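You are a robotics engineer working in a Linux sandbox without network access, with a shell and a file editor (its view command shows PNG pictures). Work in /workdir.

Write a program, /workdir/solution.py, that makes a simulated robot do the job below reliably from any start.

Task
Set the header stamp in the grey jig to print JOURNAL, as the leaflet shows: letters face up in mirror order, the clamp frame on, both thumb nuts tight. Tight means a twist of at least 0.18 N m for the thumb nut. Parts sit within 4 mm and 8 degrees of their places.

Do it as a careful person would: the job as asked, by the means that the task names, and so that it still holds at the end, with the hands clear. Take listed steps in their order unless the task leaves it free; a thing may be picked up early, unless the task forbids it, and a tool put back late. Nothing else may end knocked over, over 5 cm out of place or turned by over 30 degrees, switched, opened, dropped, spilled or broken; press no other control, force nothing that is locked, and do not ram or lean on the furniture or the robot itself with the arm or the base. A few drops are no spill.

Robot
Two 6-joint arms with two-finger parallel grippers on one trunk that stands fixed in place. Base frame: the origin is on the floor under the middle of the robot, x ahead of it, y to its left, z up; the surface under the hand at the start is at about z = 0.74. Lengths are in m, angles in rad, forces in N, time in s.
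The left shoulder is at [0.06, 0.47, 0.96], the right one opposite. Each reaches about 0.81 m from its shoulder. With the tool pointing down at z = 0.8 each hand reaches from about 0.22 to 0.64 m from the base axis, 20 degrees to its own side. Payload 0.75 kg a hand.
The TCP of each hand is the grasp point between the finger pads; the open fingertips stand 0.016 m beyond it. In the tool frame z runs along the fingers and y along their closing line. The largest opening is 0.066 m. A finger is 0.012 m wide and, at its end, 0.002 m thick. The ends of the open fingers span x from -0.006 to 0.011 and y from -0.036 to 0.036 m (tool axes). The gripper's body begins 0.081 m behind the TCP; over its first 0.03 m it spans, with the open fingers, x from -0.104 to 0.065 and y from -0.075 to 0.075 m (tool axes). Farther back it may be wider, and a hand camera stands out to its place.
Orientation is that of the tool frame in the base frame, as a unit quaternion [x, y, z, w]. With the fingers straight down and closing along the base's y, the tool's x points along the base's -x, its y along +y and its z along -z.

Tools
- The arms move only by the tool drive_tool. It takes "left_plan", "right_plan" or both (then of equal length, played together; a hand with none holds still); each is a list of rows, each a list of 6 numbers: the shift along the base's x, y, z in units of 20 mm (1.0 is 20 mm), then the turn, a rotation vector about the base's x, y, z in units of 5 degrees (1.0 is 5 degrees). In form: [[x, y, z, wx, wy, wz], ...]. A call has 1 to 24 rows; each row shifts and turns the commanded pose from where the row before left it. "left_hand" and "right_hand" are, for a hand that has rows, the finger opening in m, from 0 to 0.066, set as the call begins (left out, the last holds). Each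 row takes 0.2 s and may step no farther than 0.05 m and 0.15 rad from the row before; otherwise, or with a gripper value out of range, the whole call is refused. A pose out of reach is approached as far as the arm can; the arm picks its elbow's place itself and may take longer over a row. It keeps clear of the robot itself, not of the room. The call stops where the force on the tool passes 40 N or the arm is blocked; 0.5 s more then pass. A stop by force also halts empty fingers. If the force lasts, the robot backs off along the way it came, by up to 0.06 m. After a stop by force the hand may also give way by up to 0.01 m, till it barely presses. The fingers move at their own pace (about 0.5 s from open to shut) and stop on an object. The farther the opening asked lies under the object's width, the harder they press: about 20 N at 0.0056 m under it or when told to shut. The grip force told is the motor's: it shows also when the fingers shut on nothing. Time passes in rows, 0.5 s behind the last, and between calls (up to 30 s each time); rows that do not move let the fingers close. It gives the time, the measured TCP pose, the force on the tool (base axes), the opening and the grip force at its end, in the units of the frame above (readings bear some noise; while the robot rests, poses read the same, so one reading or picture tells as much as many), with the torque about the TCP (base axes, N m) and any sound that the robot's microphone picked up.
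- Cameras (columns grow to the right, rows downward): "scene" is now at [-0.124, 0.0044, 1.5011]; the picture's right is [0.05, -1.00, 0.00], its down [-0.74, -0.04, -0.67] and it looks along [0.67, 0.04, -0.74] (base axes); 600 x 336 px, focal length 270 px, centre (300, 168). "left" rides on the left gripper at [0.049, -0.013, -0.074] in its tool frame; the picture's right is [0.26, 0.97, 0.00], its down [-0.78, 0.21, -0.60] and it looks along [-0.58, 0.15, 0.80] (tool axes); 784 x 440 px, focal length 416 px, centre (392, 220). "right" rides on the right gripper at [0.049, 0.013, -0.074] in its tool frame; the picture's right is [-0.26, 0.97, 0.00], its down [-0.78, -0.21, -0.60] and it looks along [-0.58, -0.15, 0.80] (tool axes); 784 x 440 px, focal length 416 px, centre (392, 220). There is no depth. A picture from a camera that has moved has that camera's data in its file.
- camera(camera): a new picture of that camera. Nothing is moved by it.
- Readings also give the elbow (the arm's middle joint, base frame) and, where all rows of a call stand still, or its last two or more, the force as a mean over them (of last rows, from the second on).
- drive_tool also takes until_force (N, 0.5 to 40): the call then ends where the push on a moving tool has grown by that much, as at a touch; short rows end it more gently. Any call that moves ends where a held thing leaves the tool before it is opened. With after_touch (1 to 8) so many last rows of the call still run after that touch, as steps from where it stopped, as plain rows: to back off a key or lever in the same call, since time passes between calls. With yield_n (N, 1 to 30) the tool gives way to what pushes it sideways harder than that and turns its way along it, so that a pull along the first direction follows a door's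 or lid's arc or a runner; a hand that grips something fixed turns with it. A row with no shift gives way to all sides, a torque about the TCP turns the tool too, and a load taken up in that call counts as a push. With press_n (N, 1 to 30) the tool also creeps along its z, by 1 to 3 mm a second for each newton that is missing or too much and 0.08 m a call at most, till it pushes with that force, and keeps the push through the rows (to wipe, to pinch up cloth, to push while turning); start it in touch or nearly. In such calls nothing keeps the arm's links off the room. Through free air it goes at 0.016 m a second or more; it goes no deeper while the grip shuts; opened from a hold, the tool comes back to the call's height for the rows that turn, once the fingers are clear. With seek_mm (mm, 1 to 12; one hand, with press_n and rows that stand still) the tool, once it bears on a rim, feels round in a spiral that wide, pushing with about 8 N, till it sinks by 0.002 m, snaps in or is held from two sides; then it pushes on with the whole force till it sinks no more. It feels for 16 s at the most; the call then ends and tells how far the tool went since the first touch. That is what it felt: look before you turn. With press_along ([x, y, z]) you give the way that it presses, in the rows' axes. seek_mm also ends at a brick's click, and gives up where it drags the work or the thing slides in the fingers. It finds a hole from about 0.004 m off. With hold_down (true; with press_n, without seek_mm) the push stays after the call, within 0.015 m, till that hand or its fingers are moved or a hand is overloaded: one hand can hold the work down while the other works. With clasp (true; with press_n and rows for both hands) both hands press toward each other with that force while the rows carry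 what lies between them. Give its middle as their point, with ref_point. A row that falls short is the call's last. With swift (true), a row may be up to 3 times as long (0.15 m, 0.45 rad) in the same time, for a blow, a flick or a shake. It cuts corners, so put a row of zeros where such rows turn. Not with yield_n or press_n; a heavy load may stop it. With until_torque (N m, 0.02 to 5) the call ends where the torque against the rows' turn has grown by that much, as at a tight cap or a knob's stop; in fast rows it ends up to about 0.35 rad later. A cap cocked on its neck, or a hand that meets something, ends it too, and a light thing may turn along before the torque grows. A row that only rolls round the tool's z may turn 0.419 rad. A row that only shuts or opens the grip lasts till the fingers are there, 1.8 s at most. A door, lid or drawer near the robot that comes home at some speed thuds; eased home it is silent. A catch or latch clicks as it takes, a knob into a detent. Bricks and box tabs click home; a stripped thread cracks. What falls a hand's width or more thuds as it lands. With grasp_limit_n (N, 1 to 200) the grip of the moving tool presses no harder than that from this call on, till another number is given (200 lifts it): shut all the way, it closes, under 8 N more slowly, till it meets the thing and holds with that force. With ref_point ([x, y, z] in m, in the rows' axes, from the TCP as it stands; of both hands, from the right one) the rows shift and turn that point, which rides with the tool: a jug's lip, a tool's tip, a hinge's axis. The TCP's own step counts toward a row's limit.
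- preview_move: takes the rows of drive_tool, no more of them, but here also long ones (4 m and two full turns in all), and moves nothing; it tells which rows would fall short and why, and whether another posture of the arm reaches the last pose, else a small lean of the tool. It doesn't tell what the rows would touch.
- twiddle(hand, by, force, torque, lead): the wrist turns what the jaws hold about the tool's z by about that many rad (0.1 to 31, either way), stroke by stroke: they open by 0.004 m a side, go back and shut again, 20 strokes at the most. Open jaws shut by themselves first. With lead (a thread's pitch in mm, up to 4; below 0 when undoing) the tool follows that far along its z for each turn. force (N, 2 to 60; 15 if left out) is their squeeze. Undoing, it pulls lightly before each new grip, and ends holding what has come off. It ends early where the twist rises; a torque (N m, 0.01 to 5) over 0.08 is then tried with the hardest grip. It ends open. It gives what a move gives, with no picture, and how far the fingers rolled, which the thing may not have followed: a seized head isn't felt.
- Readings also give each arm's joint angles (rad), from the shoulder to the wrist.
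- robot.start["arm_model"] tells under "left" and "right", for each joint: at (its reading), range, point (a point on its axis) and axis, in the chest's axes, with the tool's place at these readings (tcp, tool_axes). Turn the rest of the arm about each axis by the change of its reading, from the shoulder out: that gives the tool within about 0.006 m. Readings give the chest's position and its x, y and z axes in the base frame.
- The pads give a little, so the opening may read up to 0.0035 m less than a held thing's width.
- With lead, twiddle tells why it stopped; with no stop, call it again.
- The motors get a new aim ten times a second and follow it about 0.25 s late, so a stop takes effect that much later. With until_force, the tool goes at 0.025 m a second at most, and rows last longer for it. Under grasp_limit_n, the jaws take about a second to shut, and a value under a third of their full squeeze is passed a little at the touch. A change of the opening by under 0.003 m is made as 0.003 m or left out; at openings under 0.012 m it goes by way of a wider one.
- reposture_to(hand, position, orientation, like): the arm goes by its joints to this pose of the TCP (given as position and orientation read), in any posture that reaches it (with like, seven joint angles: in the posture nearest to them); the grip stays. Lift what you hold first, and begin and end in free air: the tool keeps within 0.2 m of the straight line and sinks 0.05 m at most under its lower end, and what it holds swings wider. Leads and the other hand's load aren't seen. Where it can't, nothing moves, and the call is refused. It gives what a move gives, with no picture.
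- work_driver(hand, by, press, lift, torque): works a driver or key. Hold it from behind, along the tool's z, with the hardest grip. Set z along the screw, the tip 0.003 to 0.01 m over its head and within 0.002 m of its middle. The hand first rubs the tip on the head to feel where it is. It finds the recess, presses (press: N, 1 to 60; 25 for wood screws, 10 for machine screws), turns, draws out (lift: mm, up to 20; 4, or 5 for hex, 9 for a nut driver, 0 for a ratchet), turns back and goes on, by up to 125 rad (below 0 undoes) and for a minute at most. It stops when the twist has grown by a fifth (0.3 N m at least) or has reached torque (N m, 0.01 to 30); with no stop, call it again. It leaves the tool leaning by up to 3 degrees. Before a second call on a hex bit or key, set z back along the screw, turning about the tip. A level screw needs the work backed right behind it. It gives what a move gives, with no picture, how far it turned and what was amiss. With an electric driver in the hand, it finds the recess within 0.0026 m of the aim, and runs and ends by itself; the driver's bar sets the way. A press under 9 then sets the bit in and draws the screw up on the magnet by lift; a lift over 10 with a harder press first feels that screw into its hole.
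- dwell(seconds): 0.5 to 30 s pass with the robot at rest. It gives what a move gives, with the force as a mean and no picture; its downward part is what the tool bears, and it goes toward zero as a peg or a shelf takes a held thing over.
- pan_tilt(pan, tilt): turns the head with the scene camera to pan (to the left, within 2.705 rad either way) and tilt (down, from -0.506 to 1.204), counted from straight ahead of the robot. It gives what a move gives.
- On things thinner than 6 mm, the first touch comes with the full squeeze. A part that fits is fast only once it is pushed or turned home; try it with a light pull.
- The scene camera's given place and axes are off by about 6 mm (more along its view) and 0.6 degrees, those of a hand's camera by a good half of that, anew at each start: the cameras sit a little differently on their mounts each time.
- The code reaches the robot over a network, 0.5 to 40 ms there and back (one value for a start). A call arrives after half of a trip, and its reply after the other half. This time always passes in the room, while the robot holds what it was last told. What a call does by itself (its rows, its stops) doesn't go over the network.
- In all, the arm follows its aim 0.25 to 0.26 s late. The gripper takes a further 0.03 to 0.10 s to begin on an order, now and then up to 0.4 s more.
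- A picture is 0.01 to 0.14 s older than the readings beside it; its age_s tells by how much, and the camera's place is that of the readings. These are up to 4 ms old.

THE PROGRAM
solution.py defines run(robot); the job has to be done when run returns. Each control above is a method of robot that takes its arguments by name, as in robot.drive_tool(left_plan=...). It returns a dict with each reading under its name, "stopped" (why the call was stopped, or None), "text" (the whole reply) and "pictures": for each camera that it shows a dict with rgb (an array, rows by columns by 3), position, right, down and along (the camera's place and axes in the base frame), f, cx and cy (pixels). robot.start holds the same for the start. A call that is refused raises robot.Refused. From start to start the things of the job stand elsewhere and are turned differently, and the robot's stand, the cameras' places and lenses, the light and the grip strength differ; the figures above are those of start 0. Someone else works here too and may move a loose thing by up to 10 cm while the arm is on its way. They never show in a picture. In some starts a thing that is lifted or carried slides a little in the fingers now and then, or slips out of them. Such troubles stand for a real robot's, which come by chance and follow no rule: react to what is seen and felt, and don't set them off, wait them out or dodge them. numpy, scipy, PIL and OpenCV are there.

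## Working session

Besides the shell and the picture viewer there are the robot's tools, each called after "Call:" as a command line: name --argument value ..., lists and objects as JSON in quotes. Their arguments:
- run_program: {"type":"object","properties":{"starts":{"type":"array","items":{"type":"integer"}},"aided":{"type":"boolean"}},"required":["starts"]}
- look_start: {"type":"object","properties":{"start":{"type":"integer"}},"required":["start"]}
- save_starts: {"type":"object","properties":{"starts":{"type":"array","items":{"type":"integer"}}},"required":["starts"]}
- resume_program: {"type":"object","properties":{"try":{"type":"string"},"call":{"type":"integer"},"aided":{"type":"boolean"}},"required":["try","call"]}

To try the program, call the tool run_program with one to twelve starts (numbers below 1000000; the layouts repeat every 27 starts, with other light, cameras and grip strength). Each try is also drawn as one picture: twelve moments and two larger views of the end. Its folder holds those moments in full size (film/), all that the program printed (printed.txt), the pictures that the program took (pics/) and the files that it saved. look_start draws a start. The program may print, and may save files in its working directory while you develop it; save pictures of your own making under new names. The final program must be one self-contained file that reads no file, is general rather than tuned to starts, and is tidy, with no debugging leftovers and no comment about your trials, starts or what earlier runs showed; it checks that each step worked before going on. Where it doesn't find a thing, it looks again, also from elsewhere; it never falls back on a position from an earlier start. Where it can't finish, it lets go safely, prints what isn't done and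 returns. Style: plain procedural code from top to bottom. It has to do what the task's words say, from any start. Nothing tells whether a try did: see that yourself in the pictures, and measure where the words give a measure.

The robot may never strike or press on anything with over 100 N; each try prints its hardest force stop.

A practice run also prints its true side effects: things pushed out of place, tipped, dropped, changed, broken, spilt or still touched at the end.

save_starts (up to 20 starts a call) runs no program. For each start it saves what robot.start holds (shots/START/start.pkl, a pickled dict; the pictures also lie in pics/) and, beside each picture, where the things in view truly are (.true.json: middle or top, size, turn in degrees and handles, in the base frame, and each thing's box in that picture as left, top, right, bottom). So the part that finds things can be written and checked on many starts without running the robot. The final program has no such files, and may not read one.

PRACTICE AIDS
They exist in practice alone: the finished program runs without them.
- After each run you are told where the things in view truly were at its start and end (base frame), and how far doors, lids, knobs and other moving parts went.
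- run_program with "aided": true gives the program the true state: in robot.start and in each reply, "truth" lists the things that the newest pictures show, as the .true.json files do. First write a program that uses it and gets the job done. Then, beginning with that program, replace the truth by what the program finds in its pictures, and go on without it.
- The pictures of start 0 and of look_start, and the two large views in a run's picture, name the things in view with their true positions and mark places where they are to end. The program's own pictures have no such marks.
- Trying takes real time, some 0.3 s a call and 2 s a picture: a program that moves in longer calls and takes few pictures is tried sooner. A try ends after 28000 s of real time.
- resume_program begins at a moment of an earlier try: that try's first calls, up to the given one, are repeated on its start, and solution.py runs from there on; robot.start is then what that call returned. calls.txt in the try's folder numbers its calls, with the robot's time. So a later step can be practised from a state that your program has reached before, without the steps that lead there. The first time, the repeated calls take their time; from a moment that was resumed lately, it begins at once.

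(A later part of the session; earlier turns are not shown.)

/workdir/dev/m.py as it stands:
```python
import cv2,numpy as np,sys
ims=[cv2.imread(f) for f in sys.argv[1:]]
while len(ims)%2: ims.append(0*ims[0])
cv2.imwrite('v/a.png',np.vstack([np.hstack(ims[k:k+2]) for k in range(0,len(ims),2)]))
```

```bash
cd /workdir; cat runs/028_start29/log.txt | grep -v "miss \|stamp right\|stamp left\|fingers" | cut -c1-190 | awk '/PART L/{f=1} f' | head -170
```

```text
[179 339s] PART L real 451s cpu 61s
[179 339s]  plan L left cost 7.6 final True w 20.0 tool in part [-0.   8.6 35. ] z [ 0.   -0.42 -0.91] x [-0.   0.9 -0.4] to 512.9 11.3 770.0 0.0 0.0 -0.4 lean 0
[182 348s]   refind L True score 0.90 alike 0.78 n 115 moved 0.0 -0.6 0.7 0.0 -0.1 0.5 | truth-est [-0.3  6.2 -0.5] yaw 0.4 tilt 0
[182 348s]  SEATED L False 49.5 261.5 -26.0 -0.0 -0.1 19.0 in stamp 47.5 308.4 4.0 -0.0 -0.1 19.0
[183 350s]    line_up True -0.8 -0.8 -1.9 -0.4 0.3 0.2 z 8.0
[184 351s]    sink -0.4 -0.6 -0.2 -0.2 0.0 -0.1 in stamp 47.1 307.8 3.8 -0.2 -0.1 18.9
[185 352s]  plan left left cost 4.6 final True w 20.0 tool in part [-0.7  8.8 33.8] z [-0.   -0.42 -0.91] x [-0.   0.9 -0.4] to 512.9 11.3 770.0 0.0 0.0 -0.4 lean 0
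[187 356s]   grip True score 0.72 alike 0.00 n 72 moved -0.6 0.2 0.3 0.3 -0.2 0.5 gap 19.0 | truth-est [1.6 6.6 0.5] yaw 0.2 tilt 1
[188 358s]    line_up True -0.2 -1.0 0.4 0.2 -0.3 0.1 z 67.0
[189 360s]    line_up True 0.2 -0.8 -0.4 -0.4 -0.2 0.1 z 41.0
[190 361s]    sink -0.3 -0.2 0.4 -0.1 0.1 0.1 in stamp -0.3 48.3 29.9 -0.1 0.1 0.1
[194 366s]   refind L True score 0.92 alike 0.87 n 85 moved -0.2 0.8 0.2 -0.2 -0.2 -0.1 | truth-est [ 1.8  4.9 -0.6] yaw 0.4 tilt 0
[194 366s]   refind A True score 0.80 alike 0.84 n 106 moved -0.2 -0.0 -0.0 0.2 -0.2 0.1 | truth-est [ 1.8  6.  -0.8] yaw -0.1 tilt 0
[194 366s]  SEATED L True -0.5 2.5 0.1 -0.2 -0.1 0.0 in stamp -0.5 49.0 30.1 -0.2 -0.1 0.0
[194 366s]  SEATED frame False 100.6 8.9 -23.7 -0.1 -0.0 10.6 in stamp 100.5 9.7 14.3 -0.1 -0.0 10.6
[197 374s]   refind J True score 0.63 alike 0.53 n 44 moved 0.3 5.3 -0.6 0.0 0.4 -2.2 | truth-est [ 1.3 -1.8  0.6] yaw 2.4 tilt 0
[197 374s]   refind O True score 0.86 alike 0.80 n 103 moved -0.4 -3.6 -0.8 -0.3 0.2 0.7 | truth-est [2.5 5.3 0.1] yaw -0.3 tilt 0
[197 374s]   refind U True score 0.80 alike 0.86 n 118 moved -0.3 -2.0 -0.1 0.2 0.1 -0.1 | truth-est [ 2.6  4.5 -0.3] yaw 0.1 tilt 0
[197 374s]   refind R True score 0.86 alike 0.87 n 106 moved 0.1 -0.9 -0.5 0.5 0.2 -0.3 | truth-est [1.5 5.6 0.2] yaw 0.7 tilt 0
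[197 374s]   refind N True score 0.86 alike 0.84 n 119 moved 0.0 -0.4 -0.8 0.2 0.1 -0.1 | truth-est [ 1.6  5.1 -0. ] yaw 0.5 tilt 0
[197 374s]   refind A True score 0.88 alike 0.84 n 111 moved -0.0 0.2 -0.5 -0.1 0.1 -0.3 | truth-est [ 1.8  5.8 -0.4] yaw 0.2 tilt 0
[197 374s]   refind L True score 0.90 alike 0.80 n 108 moved 0.0 0.4 -0.4 -0.0 0.1 0.0 | truth-est [ 1.7  4.5 -0.2] yaw 0.4 tilt 0
[197 374s] ROW True
[197 374s] PART frame real 490s cpu 69s
[197 374s]  plan frame right cost 21.0 final False w 48.2 tool in part [ -6.5 -81.9  18.4] z [ 0.5   0.   -0.87] x [-0.9  0.  -0.5] to 350.0 -5.0 739.8 0.0 0.0 0.0 lean 0
[199 382s]   refind frame True score 0.92 alike 0.83 n 218 moved -0.5 0.2 -0.5 0.1 -0.0 -0.0 | truth-est [2.4 5.9 0.1] yaw 0.9 tilt 0
[199 382s]  SEATED frame False 100.1 9.1 -24.1 -0.1 -0.1 10.6 in stamp 100.0 9.8 13.9 -0.1 -0.1 10.6
[200 385s]    line_up True 0.7 -0.1 0.2 -0.0 -0.2 0.1 z 17.9
[201 386s]    sink 1.5 0.5 2.9 0.1 -0.4 0.2 in stamp 101.6 10.4 16.7 0.0 -0.5 10.7
[202 387s]  plan right right cost 12.0 final False w 48.2 tool in part [ -4.3 -81.2  19. ] z [ 0.51  0.01 -0.86] x [-0.9  0.  -0.5] to 350.0 -5.0 739.8 0.0 0.0 0.0 lean 0
[204 393s]   grip True score 0.90 alike 0.00 n 145 moved 0.5 1.0 0.1 0.3 0.1 0.2 gap 47.7 | truth-est [ 1.5  3.2 -0.1] yaw 0.6 tilt 1
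[205 398s]    line_up True 0.3 0.7 0.9 0.4 -0.2 -0.1 z 4.8
[206 399s]    sink -0.4 -0.4 3.0 0.0 -0.1 0.3 in stamp -163.1 28.4 0.3 0.0 -0.1 0.8
[210 403s]   refind frame True score 0.93 alike 0.83 n 163 moved 1.1 4.8 -0.1 -0.0 0.2 -0.2 | truth-est [ 1.9  3.6 -0.2] yaw 0.8 tilt 0
[210 403s]  SEATED frame False -161.8 34.3 -37.8 0.0 0.1 0.5 in stamp -162.1 33.2 0.2 0.0 0.1 0.5
[212 408s]   refind J False score 0.38 alike 0.44 n 63 moved 3.5 3.3 0.8 -0.5 0.1 1.3 | truth-est [-2.2 -5.2 -0.2] yaw 1.1 tilt 0
[212 408s]   refind O True score 0.89 alike 0.84 n 90 moved 0.5 -0.0 0.1 -0.2 0.0 0.0 | truth-est [1.9 5.2 0. ] yaw -0.3 tilt 0
[212 408s]   refind U True score 0.88 alike 0.88 n 93 moved 0.7 -0.0 -0.2 -0.1 0.1 0.0 | truth-est [ 1.9  4.5 -0.2] yaw 0.1 tilt 0
[212 408s]   refind R True score 0.86 alike 0.87 n 105 moved 0.6 0.2 -0.0 0.1 0.1 0.3 | truth-est [0.9 5.4 0.3] yaw 0.4 tilt 0
[212 408s]   refind N True score 0.87 alike 0.83 n 118 moved 0.6 0.2 -0.1 0.1 0.0 0.1 | truth-est [1.  4.9 0.1] yaw 0.4 tilt 0
[212 408s]   refind A True score 0.86 alike 0.85 n 110 moved 0.5 0.2 0.0 0.1 0.1 -0.2 | truth-est [ 1.3  5.6 -0.4] yaw 0.3 tilt 0
[212 408s]   refind L True score 0.89 alike 0.79 n 87 moved 0.4 0.2 0.1 0.0 0.0 0.1 | truth-est [ 1.3  4.3 -0.3] yaw 0.3 tilt 0
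[214 413s]   refind J True score 0.79 alike 0.89 n 106 moved -0.2 -6.6 0.1 -0.1 -0.2 2.4 | truth-est [1.6 4.8 0.6] yaw -0.0 tilt 0
[214 413s] ROW True
[214 413s] PART frame real 549s cpu 83s
[214 413s]  plan frame right cost 4.1 final True w 40.0 tool in part [ -0.  -13.4  18.6] z [ 0.    0.31 -0.95] x [0.  1.  0.3] to 512.9 -34.9 778.0 0.0 0.0 179.6 lean 0
[216 420s]   refind frame True score 0.86 alike 0.77 n 200 moved 0.4 -1.0 -0.7 0.0 -0.2 -0.1 | truth-est [1.5 4.6 0.4] yaw 0.9 tilt 0
[216 420s]  SEATED frame False -161.4 33.3 -38.4 0.0 -0.1 0.5 in stamp -161.6 32.2 -0.4 0.0 -0.1 0.5
[217 423s]    line_up True 0.3 -0.1 -1.1 -0.1 0.0 -0.4 z 3.6
[218 424s]    sink 0.2 -0.0 -0.7 -0.1 0.0 -0.4 in stamp -161.5 32.2 -1.1 -0.0 -0.1 0.0
[219 426s]  plan right right cost 3.2 final True w 40.0 tool in part [  0.1 -13.5  17.2] z [-0.    0.31 -0.95] x [-0.   1.   0.3] to 512.9 -34.9 778.0 0.0 0.0 -0.4 lean 0
[221 430s]   grip True score 0.77 alike 0.00 n 155 moved 0.2 -0.4 -1.1 -1.1 0.0 0.2 gap 39.3 | truth-est [2.5 5.8 1.7] yaw 0.1 tilt 1
[223 436s]    line_up True -0.4 -0.8 0.5 -0.1 0.2 -0.0 z 67.0
[224 438s]    sink 0.3 0.1 -0.1 0.0 0.4 0.1 in stamp 0.3 -0.7 49.9 0.0 0.4 0.1
[225 439s]    sink -0.4 -1.1 -1.2 -0.2 0.6 0.1 in stamp -0.4 -1.1 44.8 -0.2 0.6 0.1
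[226 440s]    sink 0.0 -0.9 0.3 -0.2 0.5 0.1 in stamp 0.0 -0.9 36.3 -0.2 0.5 0.1
[230 444s]   refind frame True score 0.86 alike 0.77 n 163 moved 0.6 1.8 0.7 -0.4 -0.1 -0.3 | truth-est [1.5 5.  0.9] yaw 0.6 tilt 0
[230 444s]  SEATED frame True 0.6 0.8 -0.9 -0.6 0.3 -0.2 in stamp 0.6 0.8 37.1 -0.6 0.3 -0.2
[230 444s] CYCLE 0 []
[230 444s] PART frame real 592s cpu 91s
[230 444s]  plan frame right cost 14.8 final False w 40.0 tool in part [ -0.  -13.9  18.6] z [ 0.    0.36 -0.93] x [0.  0.9 0.4] to 350.0 -5.0 739.8 0.0 0.0 180.0 lean 0
[232 450s]   refind frame True score 0.86 alike 0.81 n 151 moved -0.1 0.0 0.0 -0.1 0.0 0.0 | truth-est [1.6 5.  0.9] yaw 0.6 tilt 0
[233 452s]    line_up True 1.2 -0.6 0.5 0.3 -0.0 -0.3 z 41.1
[234 453s]    sink 0.5 -2.7 -2.9 -0.3 0.2 -0.2 in stamp 1.0 -1.9 34.3 -1.0 0.5 -0.5
[235 455s]  plan right right cost 11.3 final False w 40.0 tool in part [ -0.1 -16.   16. ] z [-0.    0.36 -0.93] x [0.  0.9 0.4] to 350.0 -5.0 739.8 0.0 0.0 0.0 lean 0
[237 460s]   grip True score 0.83 alike 0.00 n 145 moved -0.1 -0.8 -0.5 -0.2 0.4 0.2 gap 39.5 | truth-est [2.2 4.9 1.1] yaw 0.5 tilt 1
[238 465s]    line_up True -0.1 0.1 -0.4 -0.2 0.0 -0.1 z 4.8
[239 466s]    sink 0.7 1.2 2.4 0.1 -0.1 -0.4 in stamp -162.4 30.0 -0.3 0.1 -0.1 0.0
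[243 470s]   refind frame True score 0.81 alike 0.77 n 214 moved -0.2 0.1 0.4 -0.1 -0.1 0.1 | truth-est [ 1.5  4.7 -0.1] yaw 0.3 tilt 0
[243 470s]  SEATED frame False -162.4 31.2 -37.9 0.0 -0.2 0.1 in stamp -162.6 30.1 0.1 0.0 -0.2 0.1
[245 476s]   refind J True score 0.74 alike 0.80 n 47 moved 0.1 0.3 0.3 -0.0 0.1 -0.5 | truth-est [1.5 4.5 0.3] yaw 0.5 tilt 0
[245 476s]   refind O True score 0.88 alike 0.86 n 105 moved -0.3 0.4 -0.5 -0.1 -0.0 -0.2 | truth-est [1.2 4.8 0.5] yaw -0.1 tilt 0
[245 476s]   refind U True score 0.87 alike 0.89 n 99 moved -0.4 0.5 -0.3 -0.0 -0.0 -0.5 | truth-est [1.4 5.  0.2] yaw 0.6 tilt 0
[245 476s]   refind R True score 0.87 alike 0.89 n 105 moved -0.1 0.7 -0.3 0.2 0.0 0.0 | truth-est [1.  4.8 0.5] yaw 0.4 tilt 0
[245 476s]   refind N True score 0.89 alike 0.85 n 111 moved -0.1 0.7 -0.2 0.2 0.1 -0.2 | truth-est [1.1 5.3 0.3] yaw 0.6 tilt 0
[245 476s]   refind A True score 0.87 alike 0.86 n 109 moved -0.0 0.5 -0.3 0.2 0.0 -0.4 | truth-est [ 1.3  5.1 -0.1] yaw 0.7 tilt 0
[245 476s]   refind L True score 0.89 alike 0.81 n 94 moved 0.1 0.2 -0.2 -0.0 -0.1 -0.1 | truth-est [ 1.2  5.1 -0.1] yaw 0.4 tilt 0
[245 476s] ROW True
[245 476s] PART frame real 639s cpu 103s
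[245 476s]  plan frame right cost 4.1 final True w 40.0 tool in part [ -0.  -13.4  18.6] z [ 0.    0.31 -0.95] x [0.  1.  0.3] to 512.9 -34.8 778.0 0.0 0.0 179.6 lean 0
[247 483s]   refind frame True score 0.87 alike 0.77 n 199 moved -0.0 0.1 -0.2 0.1 -0.1 0.0 | truth-est [1.5 4.6 0.1] yaw 0.3 tilt 0
[247 483s]  SEATED frame False -162.3 31.3 -38.1 0.1 -0.3 0.1 in stamp -162.5 30.2 -0.1 0.1 -0.3 0.1
[248 486s]    line_up True 1.1 -0.2 -0.9 -0.3 -0.1 -0.3 z 3.9
[249 487s]    sink 0.6 -0.5 0.7 -0.2 0.0 -0.2 in stamp -161.9 29.7 0.6 -0.1 -0.3 -0.2
[250 488s]  plan right right cost 3.0 final True w 40.0 tool in part [  1.3 -14.   19. ] z [-0.    0.31 -0.95] x [0.  1.  0.3] to 512.9 -34.8 778.0 0.0 0.0 -0.4 lean 0
[252 492s]   grip False score 0.19 alike 0.00 n 161 moved 0.1 0.9 0.1 -1.1 0.2 -0.2 gap 39.3 | truth-est [ -6.1  93.8 -38. ] yaw 3.4 tilt 22
[252 492s]  plan right right cost 3.0 final True w 40.0 tool in part [  1.3 -14.   19. ] z [-0.    0.31 -0.95] x [0.  1.  0.3] to 512.9 -34.8 778.0 0.0 0.0 -0.4 lean 0
[254 499s]   grip False score 0.27 alike 0.00 n 169 moved 0.5 0.4 -1.7 -1.3 0.2 -0.3 gap 39.7 | truth-est [ -8.9  95.9 -30.7] yaw 6.4 tilt 20
[258 509s]    line_up True 0.6 0.7 2.0 0.4 -0.3 0.0 z 67.0
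[259 511s]    sink 2.0 0.8 10.8 0.8 -0.2 0.1 in stamp 2.0 -0.0 60.8 0.8 -0.2 0.1
[259 511s]  plan right right cost 3.0 final True w 40.0 tool in part [  1.3 -14.   19. ] z [-0.    0.31 -0.95] x [0.  1.  0.3] to 512.9 -34.8 778.0 0.0 0.0 -0.4 lean 0
[261 514s]   grip False score 0.32 alike 0.00 n 149 moved 0.5 -0.5 2.7 -1.8 0.2 -0.2 gap 39.3 | truth-est [  1.6  96.  -41.5] yaw 0.6 tilt 23
[264 524s]    line_up True -0.8 -0.6 -2.2 -0.2 0.1 0.1 z 67.0
[265 525s]    sink 1.7 0.7 10.2 0.6 -0.4 0.1 in stamp 0.7 -0.1 60.2 0.6 -0.4 0.1
[265 525s]  plan right right cost 3.0 final True w 40.0 tool in part [  1.3 -14.   19. ] z [-0.    0.31 -0.95] x [0.  1.  0.3] to 512.9 -34.8 778.0 0.0 0.0 -0.4 lean 0
[267 528s]   grip False score 0.28 alike 0.00 n 173 moved 0.8 0.0 -0.7 0.9 0.2 -0.2 gap 39.3 | truth-est [  2.5  95.6 -35.9] yaw 0.6 tilt 23
[268 534s]    line_up True -0.0 0.0 2.3 0.2 0.1 -0.1 z 67.0
[269 536s]    sink 3.4 0.9 9.6 0.6 -0.2 0.0 in stamp 4.4 0.1 59.6 0.6 -0.2 0.0
[269 536s]  plan right right cost 3.0 final True w 40.0 tool in part [  1.3 -14.   19. ] z [-0.    0.31 -0.95] x [0.  1.  0.3] to 512.9 -34.8 778.0 0.0 0.0 -0.4 lean 0
[271 538s]   grip False score 0.33 alike 0.00 n 168 moved 0.1 -3.8 -2.0 -0.2 0.2 -0.2 gap 39.3 | truth-est [  3.5  99.2 -36.1] yaw 0.4 tilt 24
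[274 547s]    line_up True 0.5 0.5 1.7 -0.1 -0.1 0.2 z 67.0
[275 548s]    sink 3.4 0.7 8.5 0.7 -0.5 0.0 in stamp 3.4 -1.1 58.5 0.7 -0.5 0.0
[275 548s]  plan right right cost 11.1 final False w 40.0 tool in part [  1.3 -14.   19. ] z [-0.    0.31 -0.95] x [0.  1.  0.3] to 350.0 -5.0 739.8 0.0 0.0 0.0 lean 0
[276 554s]    ! drive_tool stopped in row 7 (right hand): the held thing left the tool; the commanded pose is now the measured one stopped in row 7 (right hand): the held thing left the tool
[281 563s]  scan ['568.0 135.2 748.0 0.0 0.0 43.0', '659.0 135.2 748.0 0.0 0.0 -34.0', '568.0 65.2 748.0 0.0 0.0 -83.0']
[283 575s]   refind frame False score 0.17 alike 0.32 n 416 moved -4.3 -1.4 -1.4 0.1 0.3 -2.8 | truth-est [-34.7 -63.8  25.4] yaw 58.8 tilt 25
[285 579s]   refind frame False score 0.20 alike 0.35 n 315 moved -1.3 1.2 2.0 -0.0 -0.2 -0.7 | truth-est [-37.7 -66.4  22. ] yaw 56.7 tilt 25
[288 586s]   refind frame False score 0.44 alike 0.52 n 243 moved 5.9 0.4 -7.8 0.3 -12.4 4.5 | truth-est [ 11.1 104.5 -14.1] yaw -85.2 tilt 25
[290 590s]   refind frame False score 0.37 alike 0.50 n 344 moved 3.5 -4.3 -4.0 2.1 2.0 -3.4 | truth-est [ 12.5 109.3 -18. ] yaw -77.2 tilt 25
[293 598s]   refind frame False score 0.18 alike 0.37 n 416 moved -8.5 -0.8 -6.9 2.0 2.7 -1.2 | truth-est [-30.7 -64.3  18.9] yaw 57.2 tilt 25
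[295 602s]   refind frame False score 0.19 alike 0.33 n 342 moved -9.5 1.5 -2.8 2.5 1.2 -5.1 | truth-est [-29.6 -66.6  14.8] yaw 61.1 tilt 25
[297 606s]   refind frame False score 0.19 alike 0.17 n 321 moved 2.1 -0.0 -2.2 -0.0 0.1 -1.1 | truth-est [-132.1  -65.2   26.2] yaw -45.9 tilt 25
[299 610s]   refind frame False score 0.16 alike 0.38 n 378 moved -1.3 6.4 -4.7 -0.3 0.2 5.6 | truth-est [-128.8  -71.6   28.7] yaw -52.6 tilt 25
[301 614s]   refind frame False score 0.19 alike 0.62 n 280 moved -0.8 -2.4 -8.5 -0.2 0.8 2.6 | truth-est [-38.2   7.2  32.5] yaw -0.6 tilt 25
[303 618s]   refind frame False score 0.21 alike 0.43 n 297 moved -3.1 -4.7 -1.4 -0.0 0.1 -0.1 | truth-est [-35.9   9.4  25.4] yaw 2.1 tilt 25
[306 623s]  scan ['568.0 135.0 748.0 0.0 0.0 43.0', '659.0 135.0 748.0 0.0 0.0 -34.0', '568.0 65.0 748.0 0.0 0.0 -83.0']
[308 638s]   refind frame False score 0.20 alike 0.35 n 416 moved -3.5 -2.2 -5.5 0.2 -0.1 -2.4 | truth-est [-35.5 -62.8  29.5] yaw 58.4 tilt 25
[310 642s]   refind frame False score 0.17 alike 0.35 n 364 moved -0.3 -0.4 0.5 -0.1 -0.1 -0.1 | truth-est [-38.7 -64.6  23.5] yaw 56.1 tilt 25
[313 650s]   refind frame False score 0.43 alike 0.53 n 227 moved 4.7 1.7 -7.5 -0.0 -6.9 4.8 | truth-est [ 11.9 103.3 -14.5] yaw -85.4 tilt 25
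[315 654s]   refind frame False score 0.38 alike 0.54 n 332 moved 2.9 -6.4 -5.8 7.3 4.1 -0.3 | truth-est [ 12.9 111.9 -16.2] yaw -80.4 tilt 25
[318 661s]   refind frame False score 0.19 alike 0.36 n 416 moved -5.7 -0.6 -9.7 1.2 2.9 -1.5 | truth-est [-33.5 -64.3  21.7] yaw 57.5 tilt 25
[320 665s]   refind frame False score 0.18 alike 0.34 n 314 moved -5.3 -1.8 -6.4 2.4 -0.9 -4.2 | truth-est [-33.7 -63.1  18.4] yaw 60.2 tilt 25
[322 669s]   refind frame False score 0.21 alike 0.19 n 321 moved -11.1 -1.0 1.1 0.2 -0.1 4.0 | truth-est [-118.9  -64.    22.9] yaw -51.0 tilt 25
[324 672s]   refind frame False score 0.15 alike 0.36 n 378 moved -0.7 7.0 -2.2 -0.4 0.1 4.5 | truth-est [-129.3  -72.    26.2] yaw -51.5 tilt 25
[326 677s]   refind frame False score 0.20 alike 0.61 n 296 moved -2.2 -1.1 -1.6 -0.1 0.4 3.7 | truth-est [-36.9   6.1  25.6] yaw -1.7 tilt 25
[328 681s]   refind frame False score 0.22 alike 0.44 n 299 moved -1.0 -4.9 -2.9 -0.1 0.4 -0.2 | truth-est [-38.    9.9  26.9] yaw 2.2 tilt 25
[328 681s] CYCLE 1 ['frame']
[331 687s]  scan ['568.0 134.9 748.0 0.0 0.0 43.0', '659.0 134.9 748.0 0.0 0.0 -34.0', '568.0 64.9 748.0 0.0 0.0 -83.0']
[333 705s]   refind frame False score 0.18 alike 0.37 n 393 moved -5.8 -1.5 -3.9 -0.0 -0.1 -1.3 | truth-est [-33.2 -63.3  27.9] yaw 57.3 tilt 25
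[335 709s]   refind frame False score 0.18 alike 0.36 n 345 moved -0.4 0.5 0.4 -0.0 -0.0 -0.5 | truth-est [-38.6 -65.3  23.6] yaw 56.5 tilt 25
[338 717s]   refind frame False score 0.40 alike 0.55 n 242 moved 4.7 1.7 -5.8 0.7 -6.1 5.2 | truth-est [ 11.8 103.6 -16.1] yaw -85.9 tilt 25
[340 721s]   refind frame False score 0.42 alike 0.44 n 378 moved -3.8 -1.2 4.4 -2.8 2.3 -0.9 | truth-est [ 19.7 106.2 -26.4] yaw -79.7 tilt 25
[343 728s]   refind frame False score 0.18 alike 0.32 n 415 moved -7.2 -2.3 -4.8 -0.4 8.6 -0.5 | truth-est [-32.4 -62.6  16.8] yaw 56.5 tilt 25
[345 733s]   refind frame False score 0.18 alike 0.33 n 315 moved 0.4 -0.9 -1.7 -0.4 -0.3 -0.5 | truth-est [-39.4 -64.   13.7] yaw 56.5 tilt 25
[347 736s]   refind frame False score 0.20 alike 0.23 n 343 moved -3.1 3.8 -8.4 -0.1 0.0 -3.5 | truth-est [-126.9  -68.7   32.4] yaw -43.5 tilt 25
[349 740s]   refind frame False score 0.15 alike 0.38 n 377 moved -4.8 9.7 -0.2 -0.1 0.2 5.7 | truth-est [-125.2  -74.5   24.2] yaw -52.7 tilt 25
[351 744s]   refind frame False score 0.19 alike 0.63 n 278 moved 0.2 -3.4 -10.4 -0.1 0.7 3.7 | truth-est [-39.3   8.5  34.4] yaw -1.7 tilt 25
[353 748s]   refind frame False score 0.24 alike 0.38 n 304 moved 0.8 0.4 0.4 0.0 -0.3 0.3 | truth-est [-39.8   4.8  23.6] yaw 1.7 tilt 25
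[356 754s]  scan ['568.0 134.7 748.0 0.0 0.0 43.0', '659.0 134.7 748.0 0.0 0.0 -34.0', '568.0 64.7 748.0 0.0 0.0 -83.0']
[358 765s]   refind frame False score 0.19 alike 0.34 n 416 moved -6.2 -2.9 -0.7 0.1 0.1 -1.7 | truth-est [-32.8 -61.8  24.7] yaw 57.7 tilt 25
[360 768s]   refind frame False score 0.19 alike 0.34 n 314 moved -1.2 0.6 1.7 -0.0 -0.0 -0.1 | truth-est [-37.8 -65.3  22.3] yaw 56.1 tilt 25
[363 776s]   refind frame False score 0.50 alike 0.44 n 322 moved -0.4 1.1 -1.6 -1.2 4.0 -0.7 | truth-est [ 16.2 104.1 -20.4] yaw -80.0 tilt 25
[365 781s]   refind frame False score 0.35 alike 0.56 n 322 moved 3.0 -5.7 -6.7 7.6 4.7 0.2 | truth-est [ 12.8 111.5 -15.3] yaw -80.9 tilt 25
[368 789s]   refind frame False score 0.19 alike 0.36 n 415 moved -7.8 -1.1 -3.6 -1.2 7.8 -0.9 | truth-est [-31.7 -63.7  15.7] yaw 56.9 tilt 25
[370 794s]   refind frame False score 0.17 alike 0.34 n 345 moved -5.9 -1.8 -5.0 2.2 5.0 -4.3 | truth-est [-33.4 -62.8  17.1] yaw 60.3 tilt 25
[372 798s]   refind frame False score 0.22 alike 0.28 n 335 moved -18.9 4.8 3.7 -0.5 0.1 8.1 | truth-est [-111.1  -69.5   20.3] yaw -55.1 tilt 25
[374 802s]   refind frame False score 0.16 alike 0.25 n 373 moved 5.5 2.0 4.9 0.5 -0.1 -3.5 | truth-est [-135.4  -66.7   19.1] yaw -43.5 tilt 25
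[376 806s]   refind frame False score 0.18 alike 0.61 n 282 moved 1.4 -2.6 -10.1 -0.2 0.8 3.2 | truth-est [-40.5   7.8  34.1] yaw -1.2 tilt 25
[378 811s]   refind frame False score 0.23 alike 0.40 n 302 moved 0.6 -0.3 0.4 0.1 -0.2 -0.2 | truth-est [-39.6   5.6  23.6] yaw 2.2 tilt 25
[379 816s] END real 1167s cpu 235s
```

View /workdir/runs/028_start29/film.png

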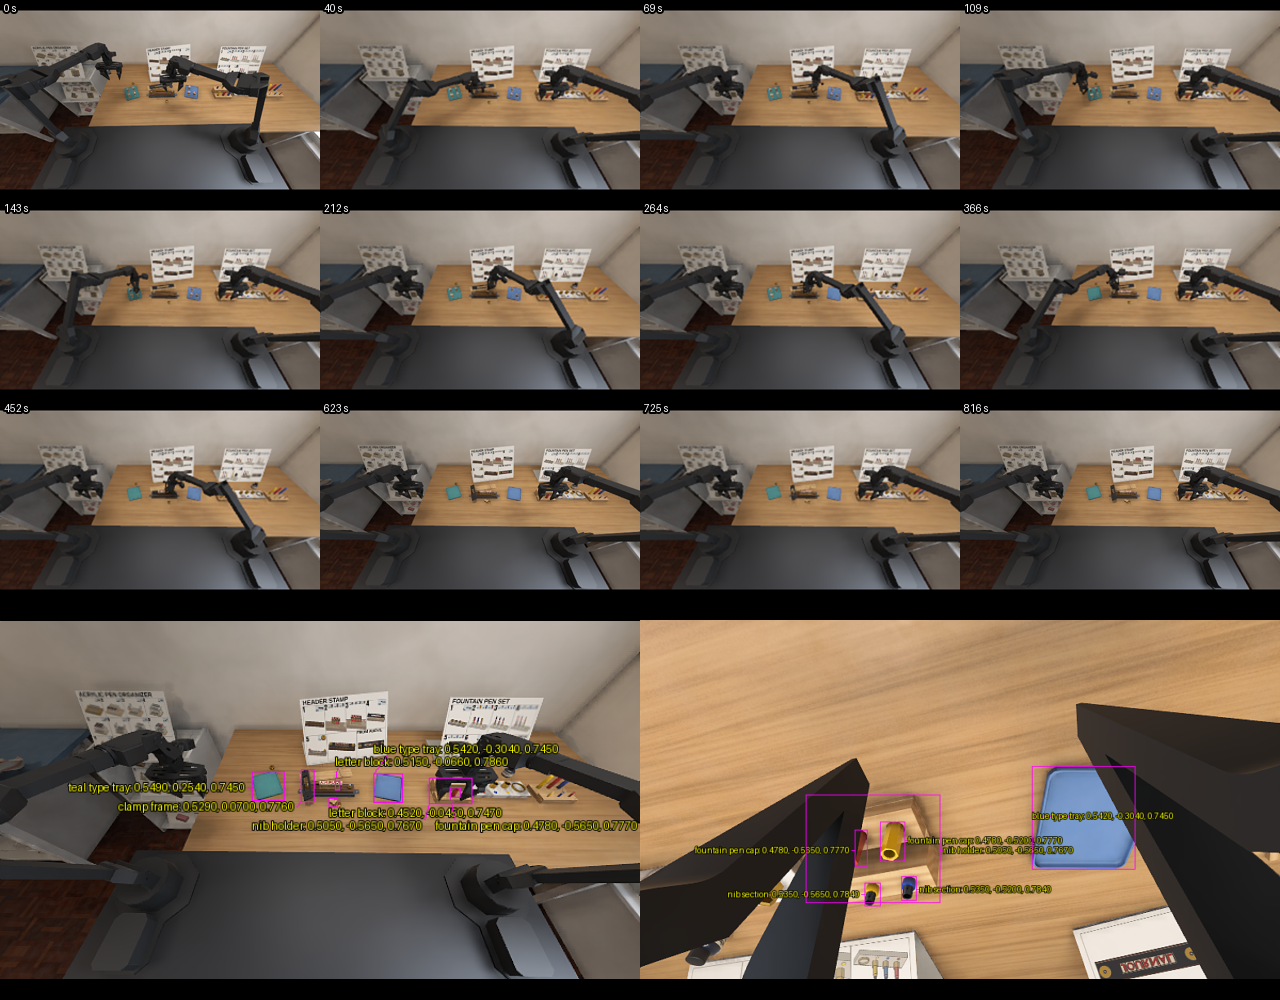

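```bash
cd /workdir; ls runs/028_start29/ | grep "d2[4-9]" | tr '\n' ' '; python3 dev/m.py runs/028_start29/d247_refind.jpg runs/028_start29/d252_grip.jpg runs/028_start29/d254_grip.jpg runs/028_start29/d271_grip.jpg runs/028_start29/d288_refind.jpg runs/028_start29/d301_refind.jpg; grep -n "^\[25[0-2]" runs/028_start29/log.txt | cut -c1-250
```

```text
d243_refind.jpg d245_refind.jpg d247_refind.jpg d252_grip.jpg d254_grip.jpg d261_grip.jpg d267_grip.jpg d271_grip.jpg d283_refind.jpg d285_refind.jpg d288_refind.jpg d290_refind.jpg d293_refind.jpg d295_refind.jpg d297_refind.jpg d299_refind.jpg 390:[250 488s]    fingers 0 -> 39.3 force 24.1
391:[250 488s]  plan right right cost 3.0 final True w 40.0 tool in part [  1.3 -14.   19. ] z [-0.    0.31 -0.95] x [0.  1.  0.3] to 512.9 -34.8 778.0 0.0 0.0 -0.4 lean 0
392:[251 492s]     travel right True [514. -49. 842.] miss -12.9 10.2 -0.2 -0.0 0.4 3.2 gap 39.3
393:[252 492s]   stamp right True score 0.58 alike 0.00 n 155 seen-model 0.8 -0.5 0.4 -0.0 0.6 -0.2 rest 0.7 -0.5 0.3 -0.0 0.6 -0.2
394:[252 492s]   grip False score 0.19 alike 0.00 n 161 moved 0.1 0.9 0.1 -1.1 0.2 -0.2 gap 39.3 | truth-est [ -6.1  93.8 -38. ] yaw 3.4 tilt 22
395:[252 492s]  plan right right cost 3.0 final True w 40.0 tool in part [  1.3 -14.   19. ] z [-0.    0.31 -0.95] x [0.  1.  0.3] to 512.9 -34.8 778.0 0.0 0.0 -0.4 lean 0
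```

View /workdir/v/a.png

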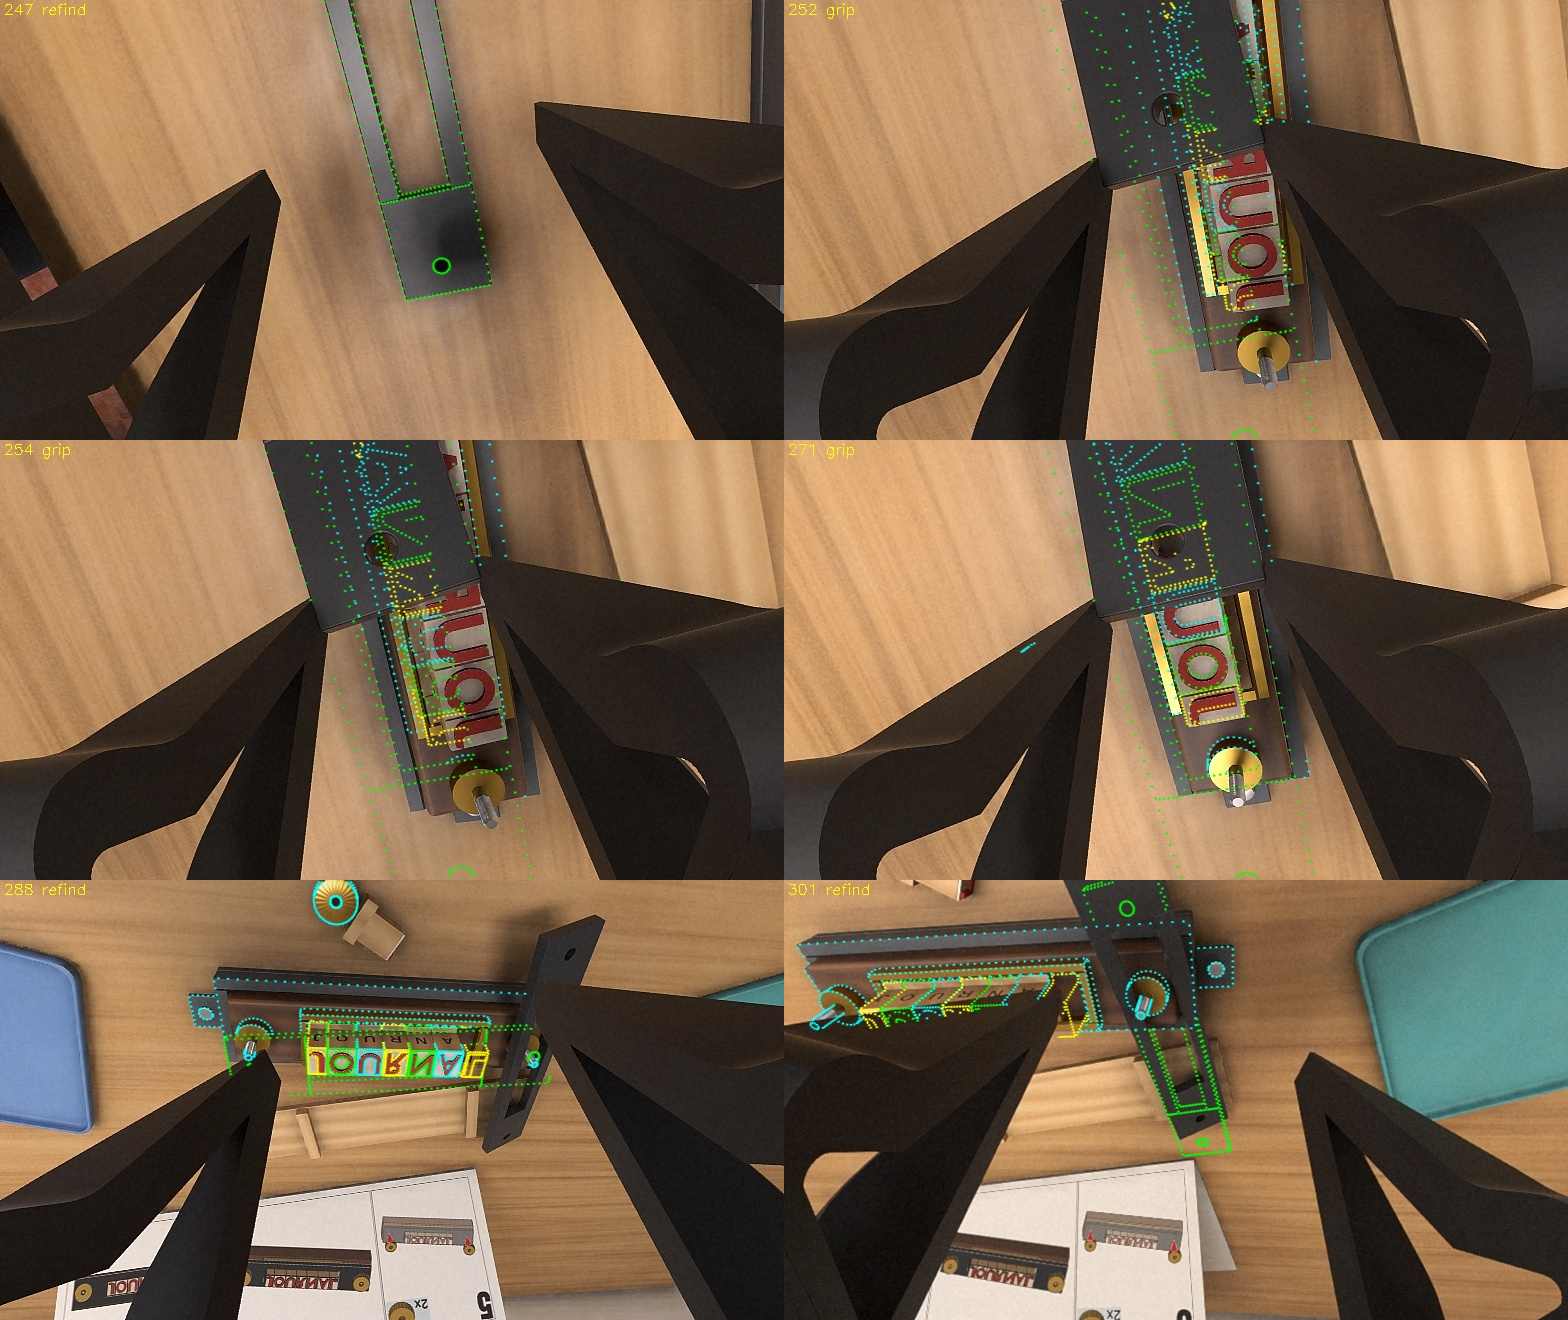

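```bash
cd /workdir; cat dev/load.py dev/vis.py dev/m.py; ls runs/028_start29/*.pkl; python3 - <<'EOF'
import pickle
from types import SimpleNamespace
V=pickle.load(open('runs/028_start29/views.pkl','rb'))
for v in V:
    if 250<v.call<310:
        print(v.call,v.arm,[ {k:t[k] for k in t if k not in('box','name')} for t in v.truth if t['name']=='clamp frame'])
EOF
ls runs/028_start29/pics | grep scene
```

```text
import glob as _g
for f in sorted(_g.glob('/workdir/src/*.py'))+['/workdir/dev/vis.py']: exec(compile(open(f).read(),f,'exec'))
import json,pickle,sys,time,glob
def loadpic(f):
    d=json.load(open(f[:-4]+'.json'));d['rgb']=cv2.imread(f)[:,:,::-1];return d
def camof(d): return pose(np.array(d['position'])*1000,Rotation.from_matrix(np.array([d['right'],d['down'],d['along']]).T).as_matrix())
def draw(view,items,sc=1,crop=None,others=()):
    im=cv2.resize(np.ascontiguousarray(view.rgb[:,:,::-1]).astype(np.uint8),None,fx=sc,fy=sc,interpolation=cv2.INTER_CUBIC)
    cs,_=cv2.findContours((~view.free).astype(np.uint8),cv2.RETR_LIST,cv2.CHAIN_APPROX_SIMPLE);cv2.polylines(im,[c*sc for c in cs],True,(255,0,255),1)
    for k,(sh,T) in enumerate(items):
        P,_=seen_edges(view,sh,T,[i for j,i in enumerate(items) if j!=k])
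        for u in (project(view,carry(T,P))+.5)*sc-.5: cv2.circle(im,tuple(int(x) for x in np.round(u*16)),14,[(0,255,0),(255,255,0),(0,255,255)][k%3],-1,cv2.LINE_AA,4)
    if crop is not None: im=im[crop[1]*sc:crop[3]*sc,crop[0]*sc:crop[2]*sc]
    return im
def sheet(ims,cols,out):
    h=max(i.shape[0] for i in ims);w=max(i.shape[1] for i in ims);M=np.zeros((-(-len(ims)//cols)*h,cols*w,3),np.uint8)
    for k,i in enumerate(ims): M[k//cols*h:k//cols*h+i.shape[0],k%cols*w:k%cols*w+i.shape[1]]=i
    cv2.imwrite(out,M)
np.set_printoptions(precision=2,suppress=True,linewidth=200)
def fmt(s): return np.round(np.r_[s[:3],np.degrees(s[3:])],2)
def load_world(f):
    s=pickle.load(open(f,'rb'));w=Bag(parts=new_parts(),**{k:s[k] for k in ('stamp','sights','arms','doubt')},rests=[(REST,T) for T in s['rests']],mirages=[])
    w.bare=np.unpackbits(s['bare'])[:GROUND[...,0].size].reshape(GROUND.shape[:2])>0
    for n,d in s['parts'].items(): vars(w.parts[n]).update(d)
    return w
def mkview(v):
    view=new_view(dict(rgb=v.rgb,f=v.f,cx=v.centre[0]+.5,cy=v.centre[1]+.5),v.cam);view.free=finger_mask(view,v.tool,v.gap);return view
import cv2,numpy as np,sys
ims=[cv2.imread(f) for f in sys.argv[1:]]
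while len(ims)%2: ims.append(0*ims[0])
cv2.imwrite('v/a.png',np.vstack([np.hstack(ims[k:k+2]) for k in range(0,len(ims),2)]))
runs/028_start29/state_107.pkl
runs/028_start29/state_123.pkl
runs/028_start29/state_141.pkl
runs/028_start29/state_159.pkl
runs/028_start29/state_179.pkl
runs/028_start29/state_197.pkl
runs/028_start29/state_214.pkl
runs/028_start29/state_230.pkl
runs/028_start29/state_245.pkl
runs/028_start29/state_56.pkl
runs/028_start29/state_71.pkl
runs/028_start29/state_90.pkl
runs/028_start29/views.pkl
252 right [{'centre': [0.493, 0.07, 0.789], 'size': [0.212, 0.04, 0.008], 'yaw': -84.0, 'tilt': 22, 'foot_top_z': [0.746, 0.833]}]
254 right [{'centre': [0.497, 0.069, 0.795], 'size': [0.212, 0.04, 0.008], 'yaw': -83.0, 'tilt': 20, 'foot_top_z': [0.755, 0.835]}]
261 right [{'centre': [0.514, 0.059, 0.785], 'size': [0.212, 0.04, 0.008], 'yaw': -90.0, 'tilt': 23, 'foot_top_z': [0.74, 0.831]}]
267 right [{'centre': [0.515, 0.059, 0.785], 'size': [0.212, 0.04, 0.008], 'yaw': -90.0, 'tilt': 23, 'foot_top_z': [0.74, 0.829]}]
271 right [{'centre': [0.517, 0.058, 0.787], 'size': [0.212, 0.04, 0.008], 'yaw': -90.0, 'tilt': 24, 'foot_top_z': [0.74, 0.833]}]
283 left [{'centre': [0.529, 0.07, 0.776], 'size': [0.212, 0.04, 0.008], 'yaw': -171.0, 'tilt': 25, 'foot_top_z': [0.745, 0.808]}]
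285 left [{'centre': [0.529, 0.07, 0.776], 'size': [0.212, 0.04, 0.008], 'yaw': -171.0, 'tilt': 25, 'foot_top_z': [0.745, 0.808]}]
288 right [{'centre': [0.529, 0.07, 0.776], 'size': [0.212, 0.04, 0.008], 'yaw': -171.0, 'tilt': 25, 'foot_top_z': [0.745, 0.808]}]
290 right [{'centre': [0.529, 0.07, 0.776], 'size': [0.212, 0.04, 0.008], 'yaw': -171.0, 'tilt': 25, 'foot_top_z': [0.745, 0.808]}]
293 left [{'centre': [0.529, 0.07, 0.776], 'size': [0.212, 0.04, 0.008], 'yaw': -171.0, 'tilt': 25, 'foot_top_z': [0.745, 0.808]}]
295 left [{'centre': [0.529, 0.07, 0.776], 'size': [0.212, 0.04, 0.008], 'yaw': -171.0, 'tilt': 25, 'foot_top_z': [0.745, 0.808]}]
297 left [{'centre': [0.529, 0.07, 0.776], 'size': [0.212, 0.04, 0.008], 'yaw': -171.0, 'tilt': 25, 'foot_top_z': [0.745, 0.808]}]
299 left [{'centre': [0.529, 0.07, 0.776], 'size': [0.212, 0.04, 0.008], 'yaw': -171.0, 'tilt': 25, 'foot_top_z': [0.745, 0.808]}]
301 left [{'centre': [0.529, 0.07, 0.776], 'size': [0.212, 0.04, 0.008], 'yaw': -171.0, 'tilt': 25, 'foot_top_z': [0.745, 0.808]}]
303 left [{'centre': [0.529, 0.07, 0.776], 'size': [0.212, 0.04, 0.008], 'yaw': -171.0, 'tilt': 25, 'foot_top_z': [0.745, 0.808]}]
308 left [{'centre': [0.529, 0.07, 0.776], 'size': [0.212, 0.04, 0.008], 'yaw': -171.0, 'tilt': 25, 'foot_top_z': [0.745, 0.808]}]
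000_scene.json
000_scene.png
005_scene.json
005_scene.png
046_scene.json
046_scene.png
053_scene.json
053_scene.png
321_scene.json
321_scene.png
347_scene.json
347_scene.png
373_scene.json
373_scene.png
399_scene.json
399_scene.png
```

```bash
cd /workdir; python3 - <<'EOF'
import cv2,numpy as np
a=[cv2.resize(cv2.imread(f'runs/028_start29/pics/{n}_scene.png')[60:220,170:430],None,fx=3,fy=3,interpolation=cv2.INTER_CUBIC) for n in ('053','321')]
cv2.imwrite('v/a.png',np.hstack(a))
EOF
```

```text
(no output)
```

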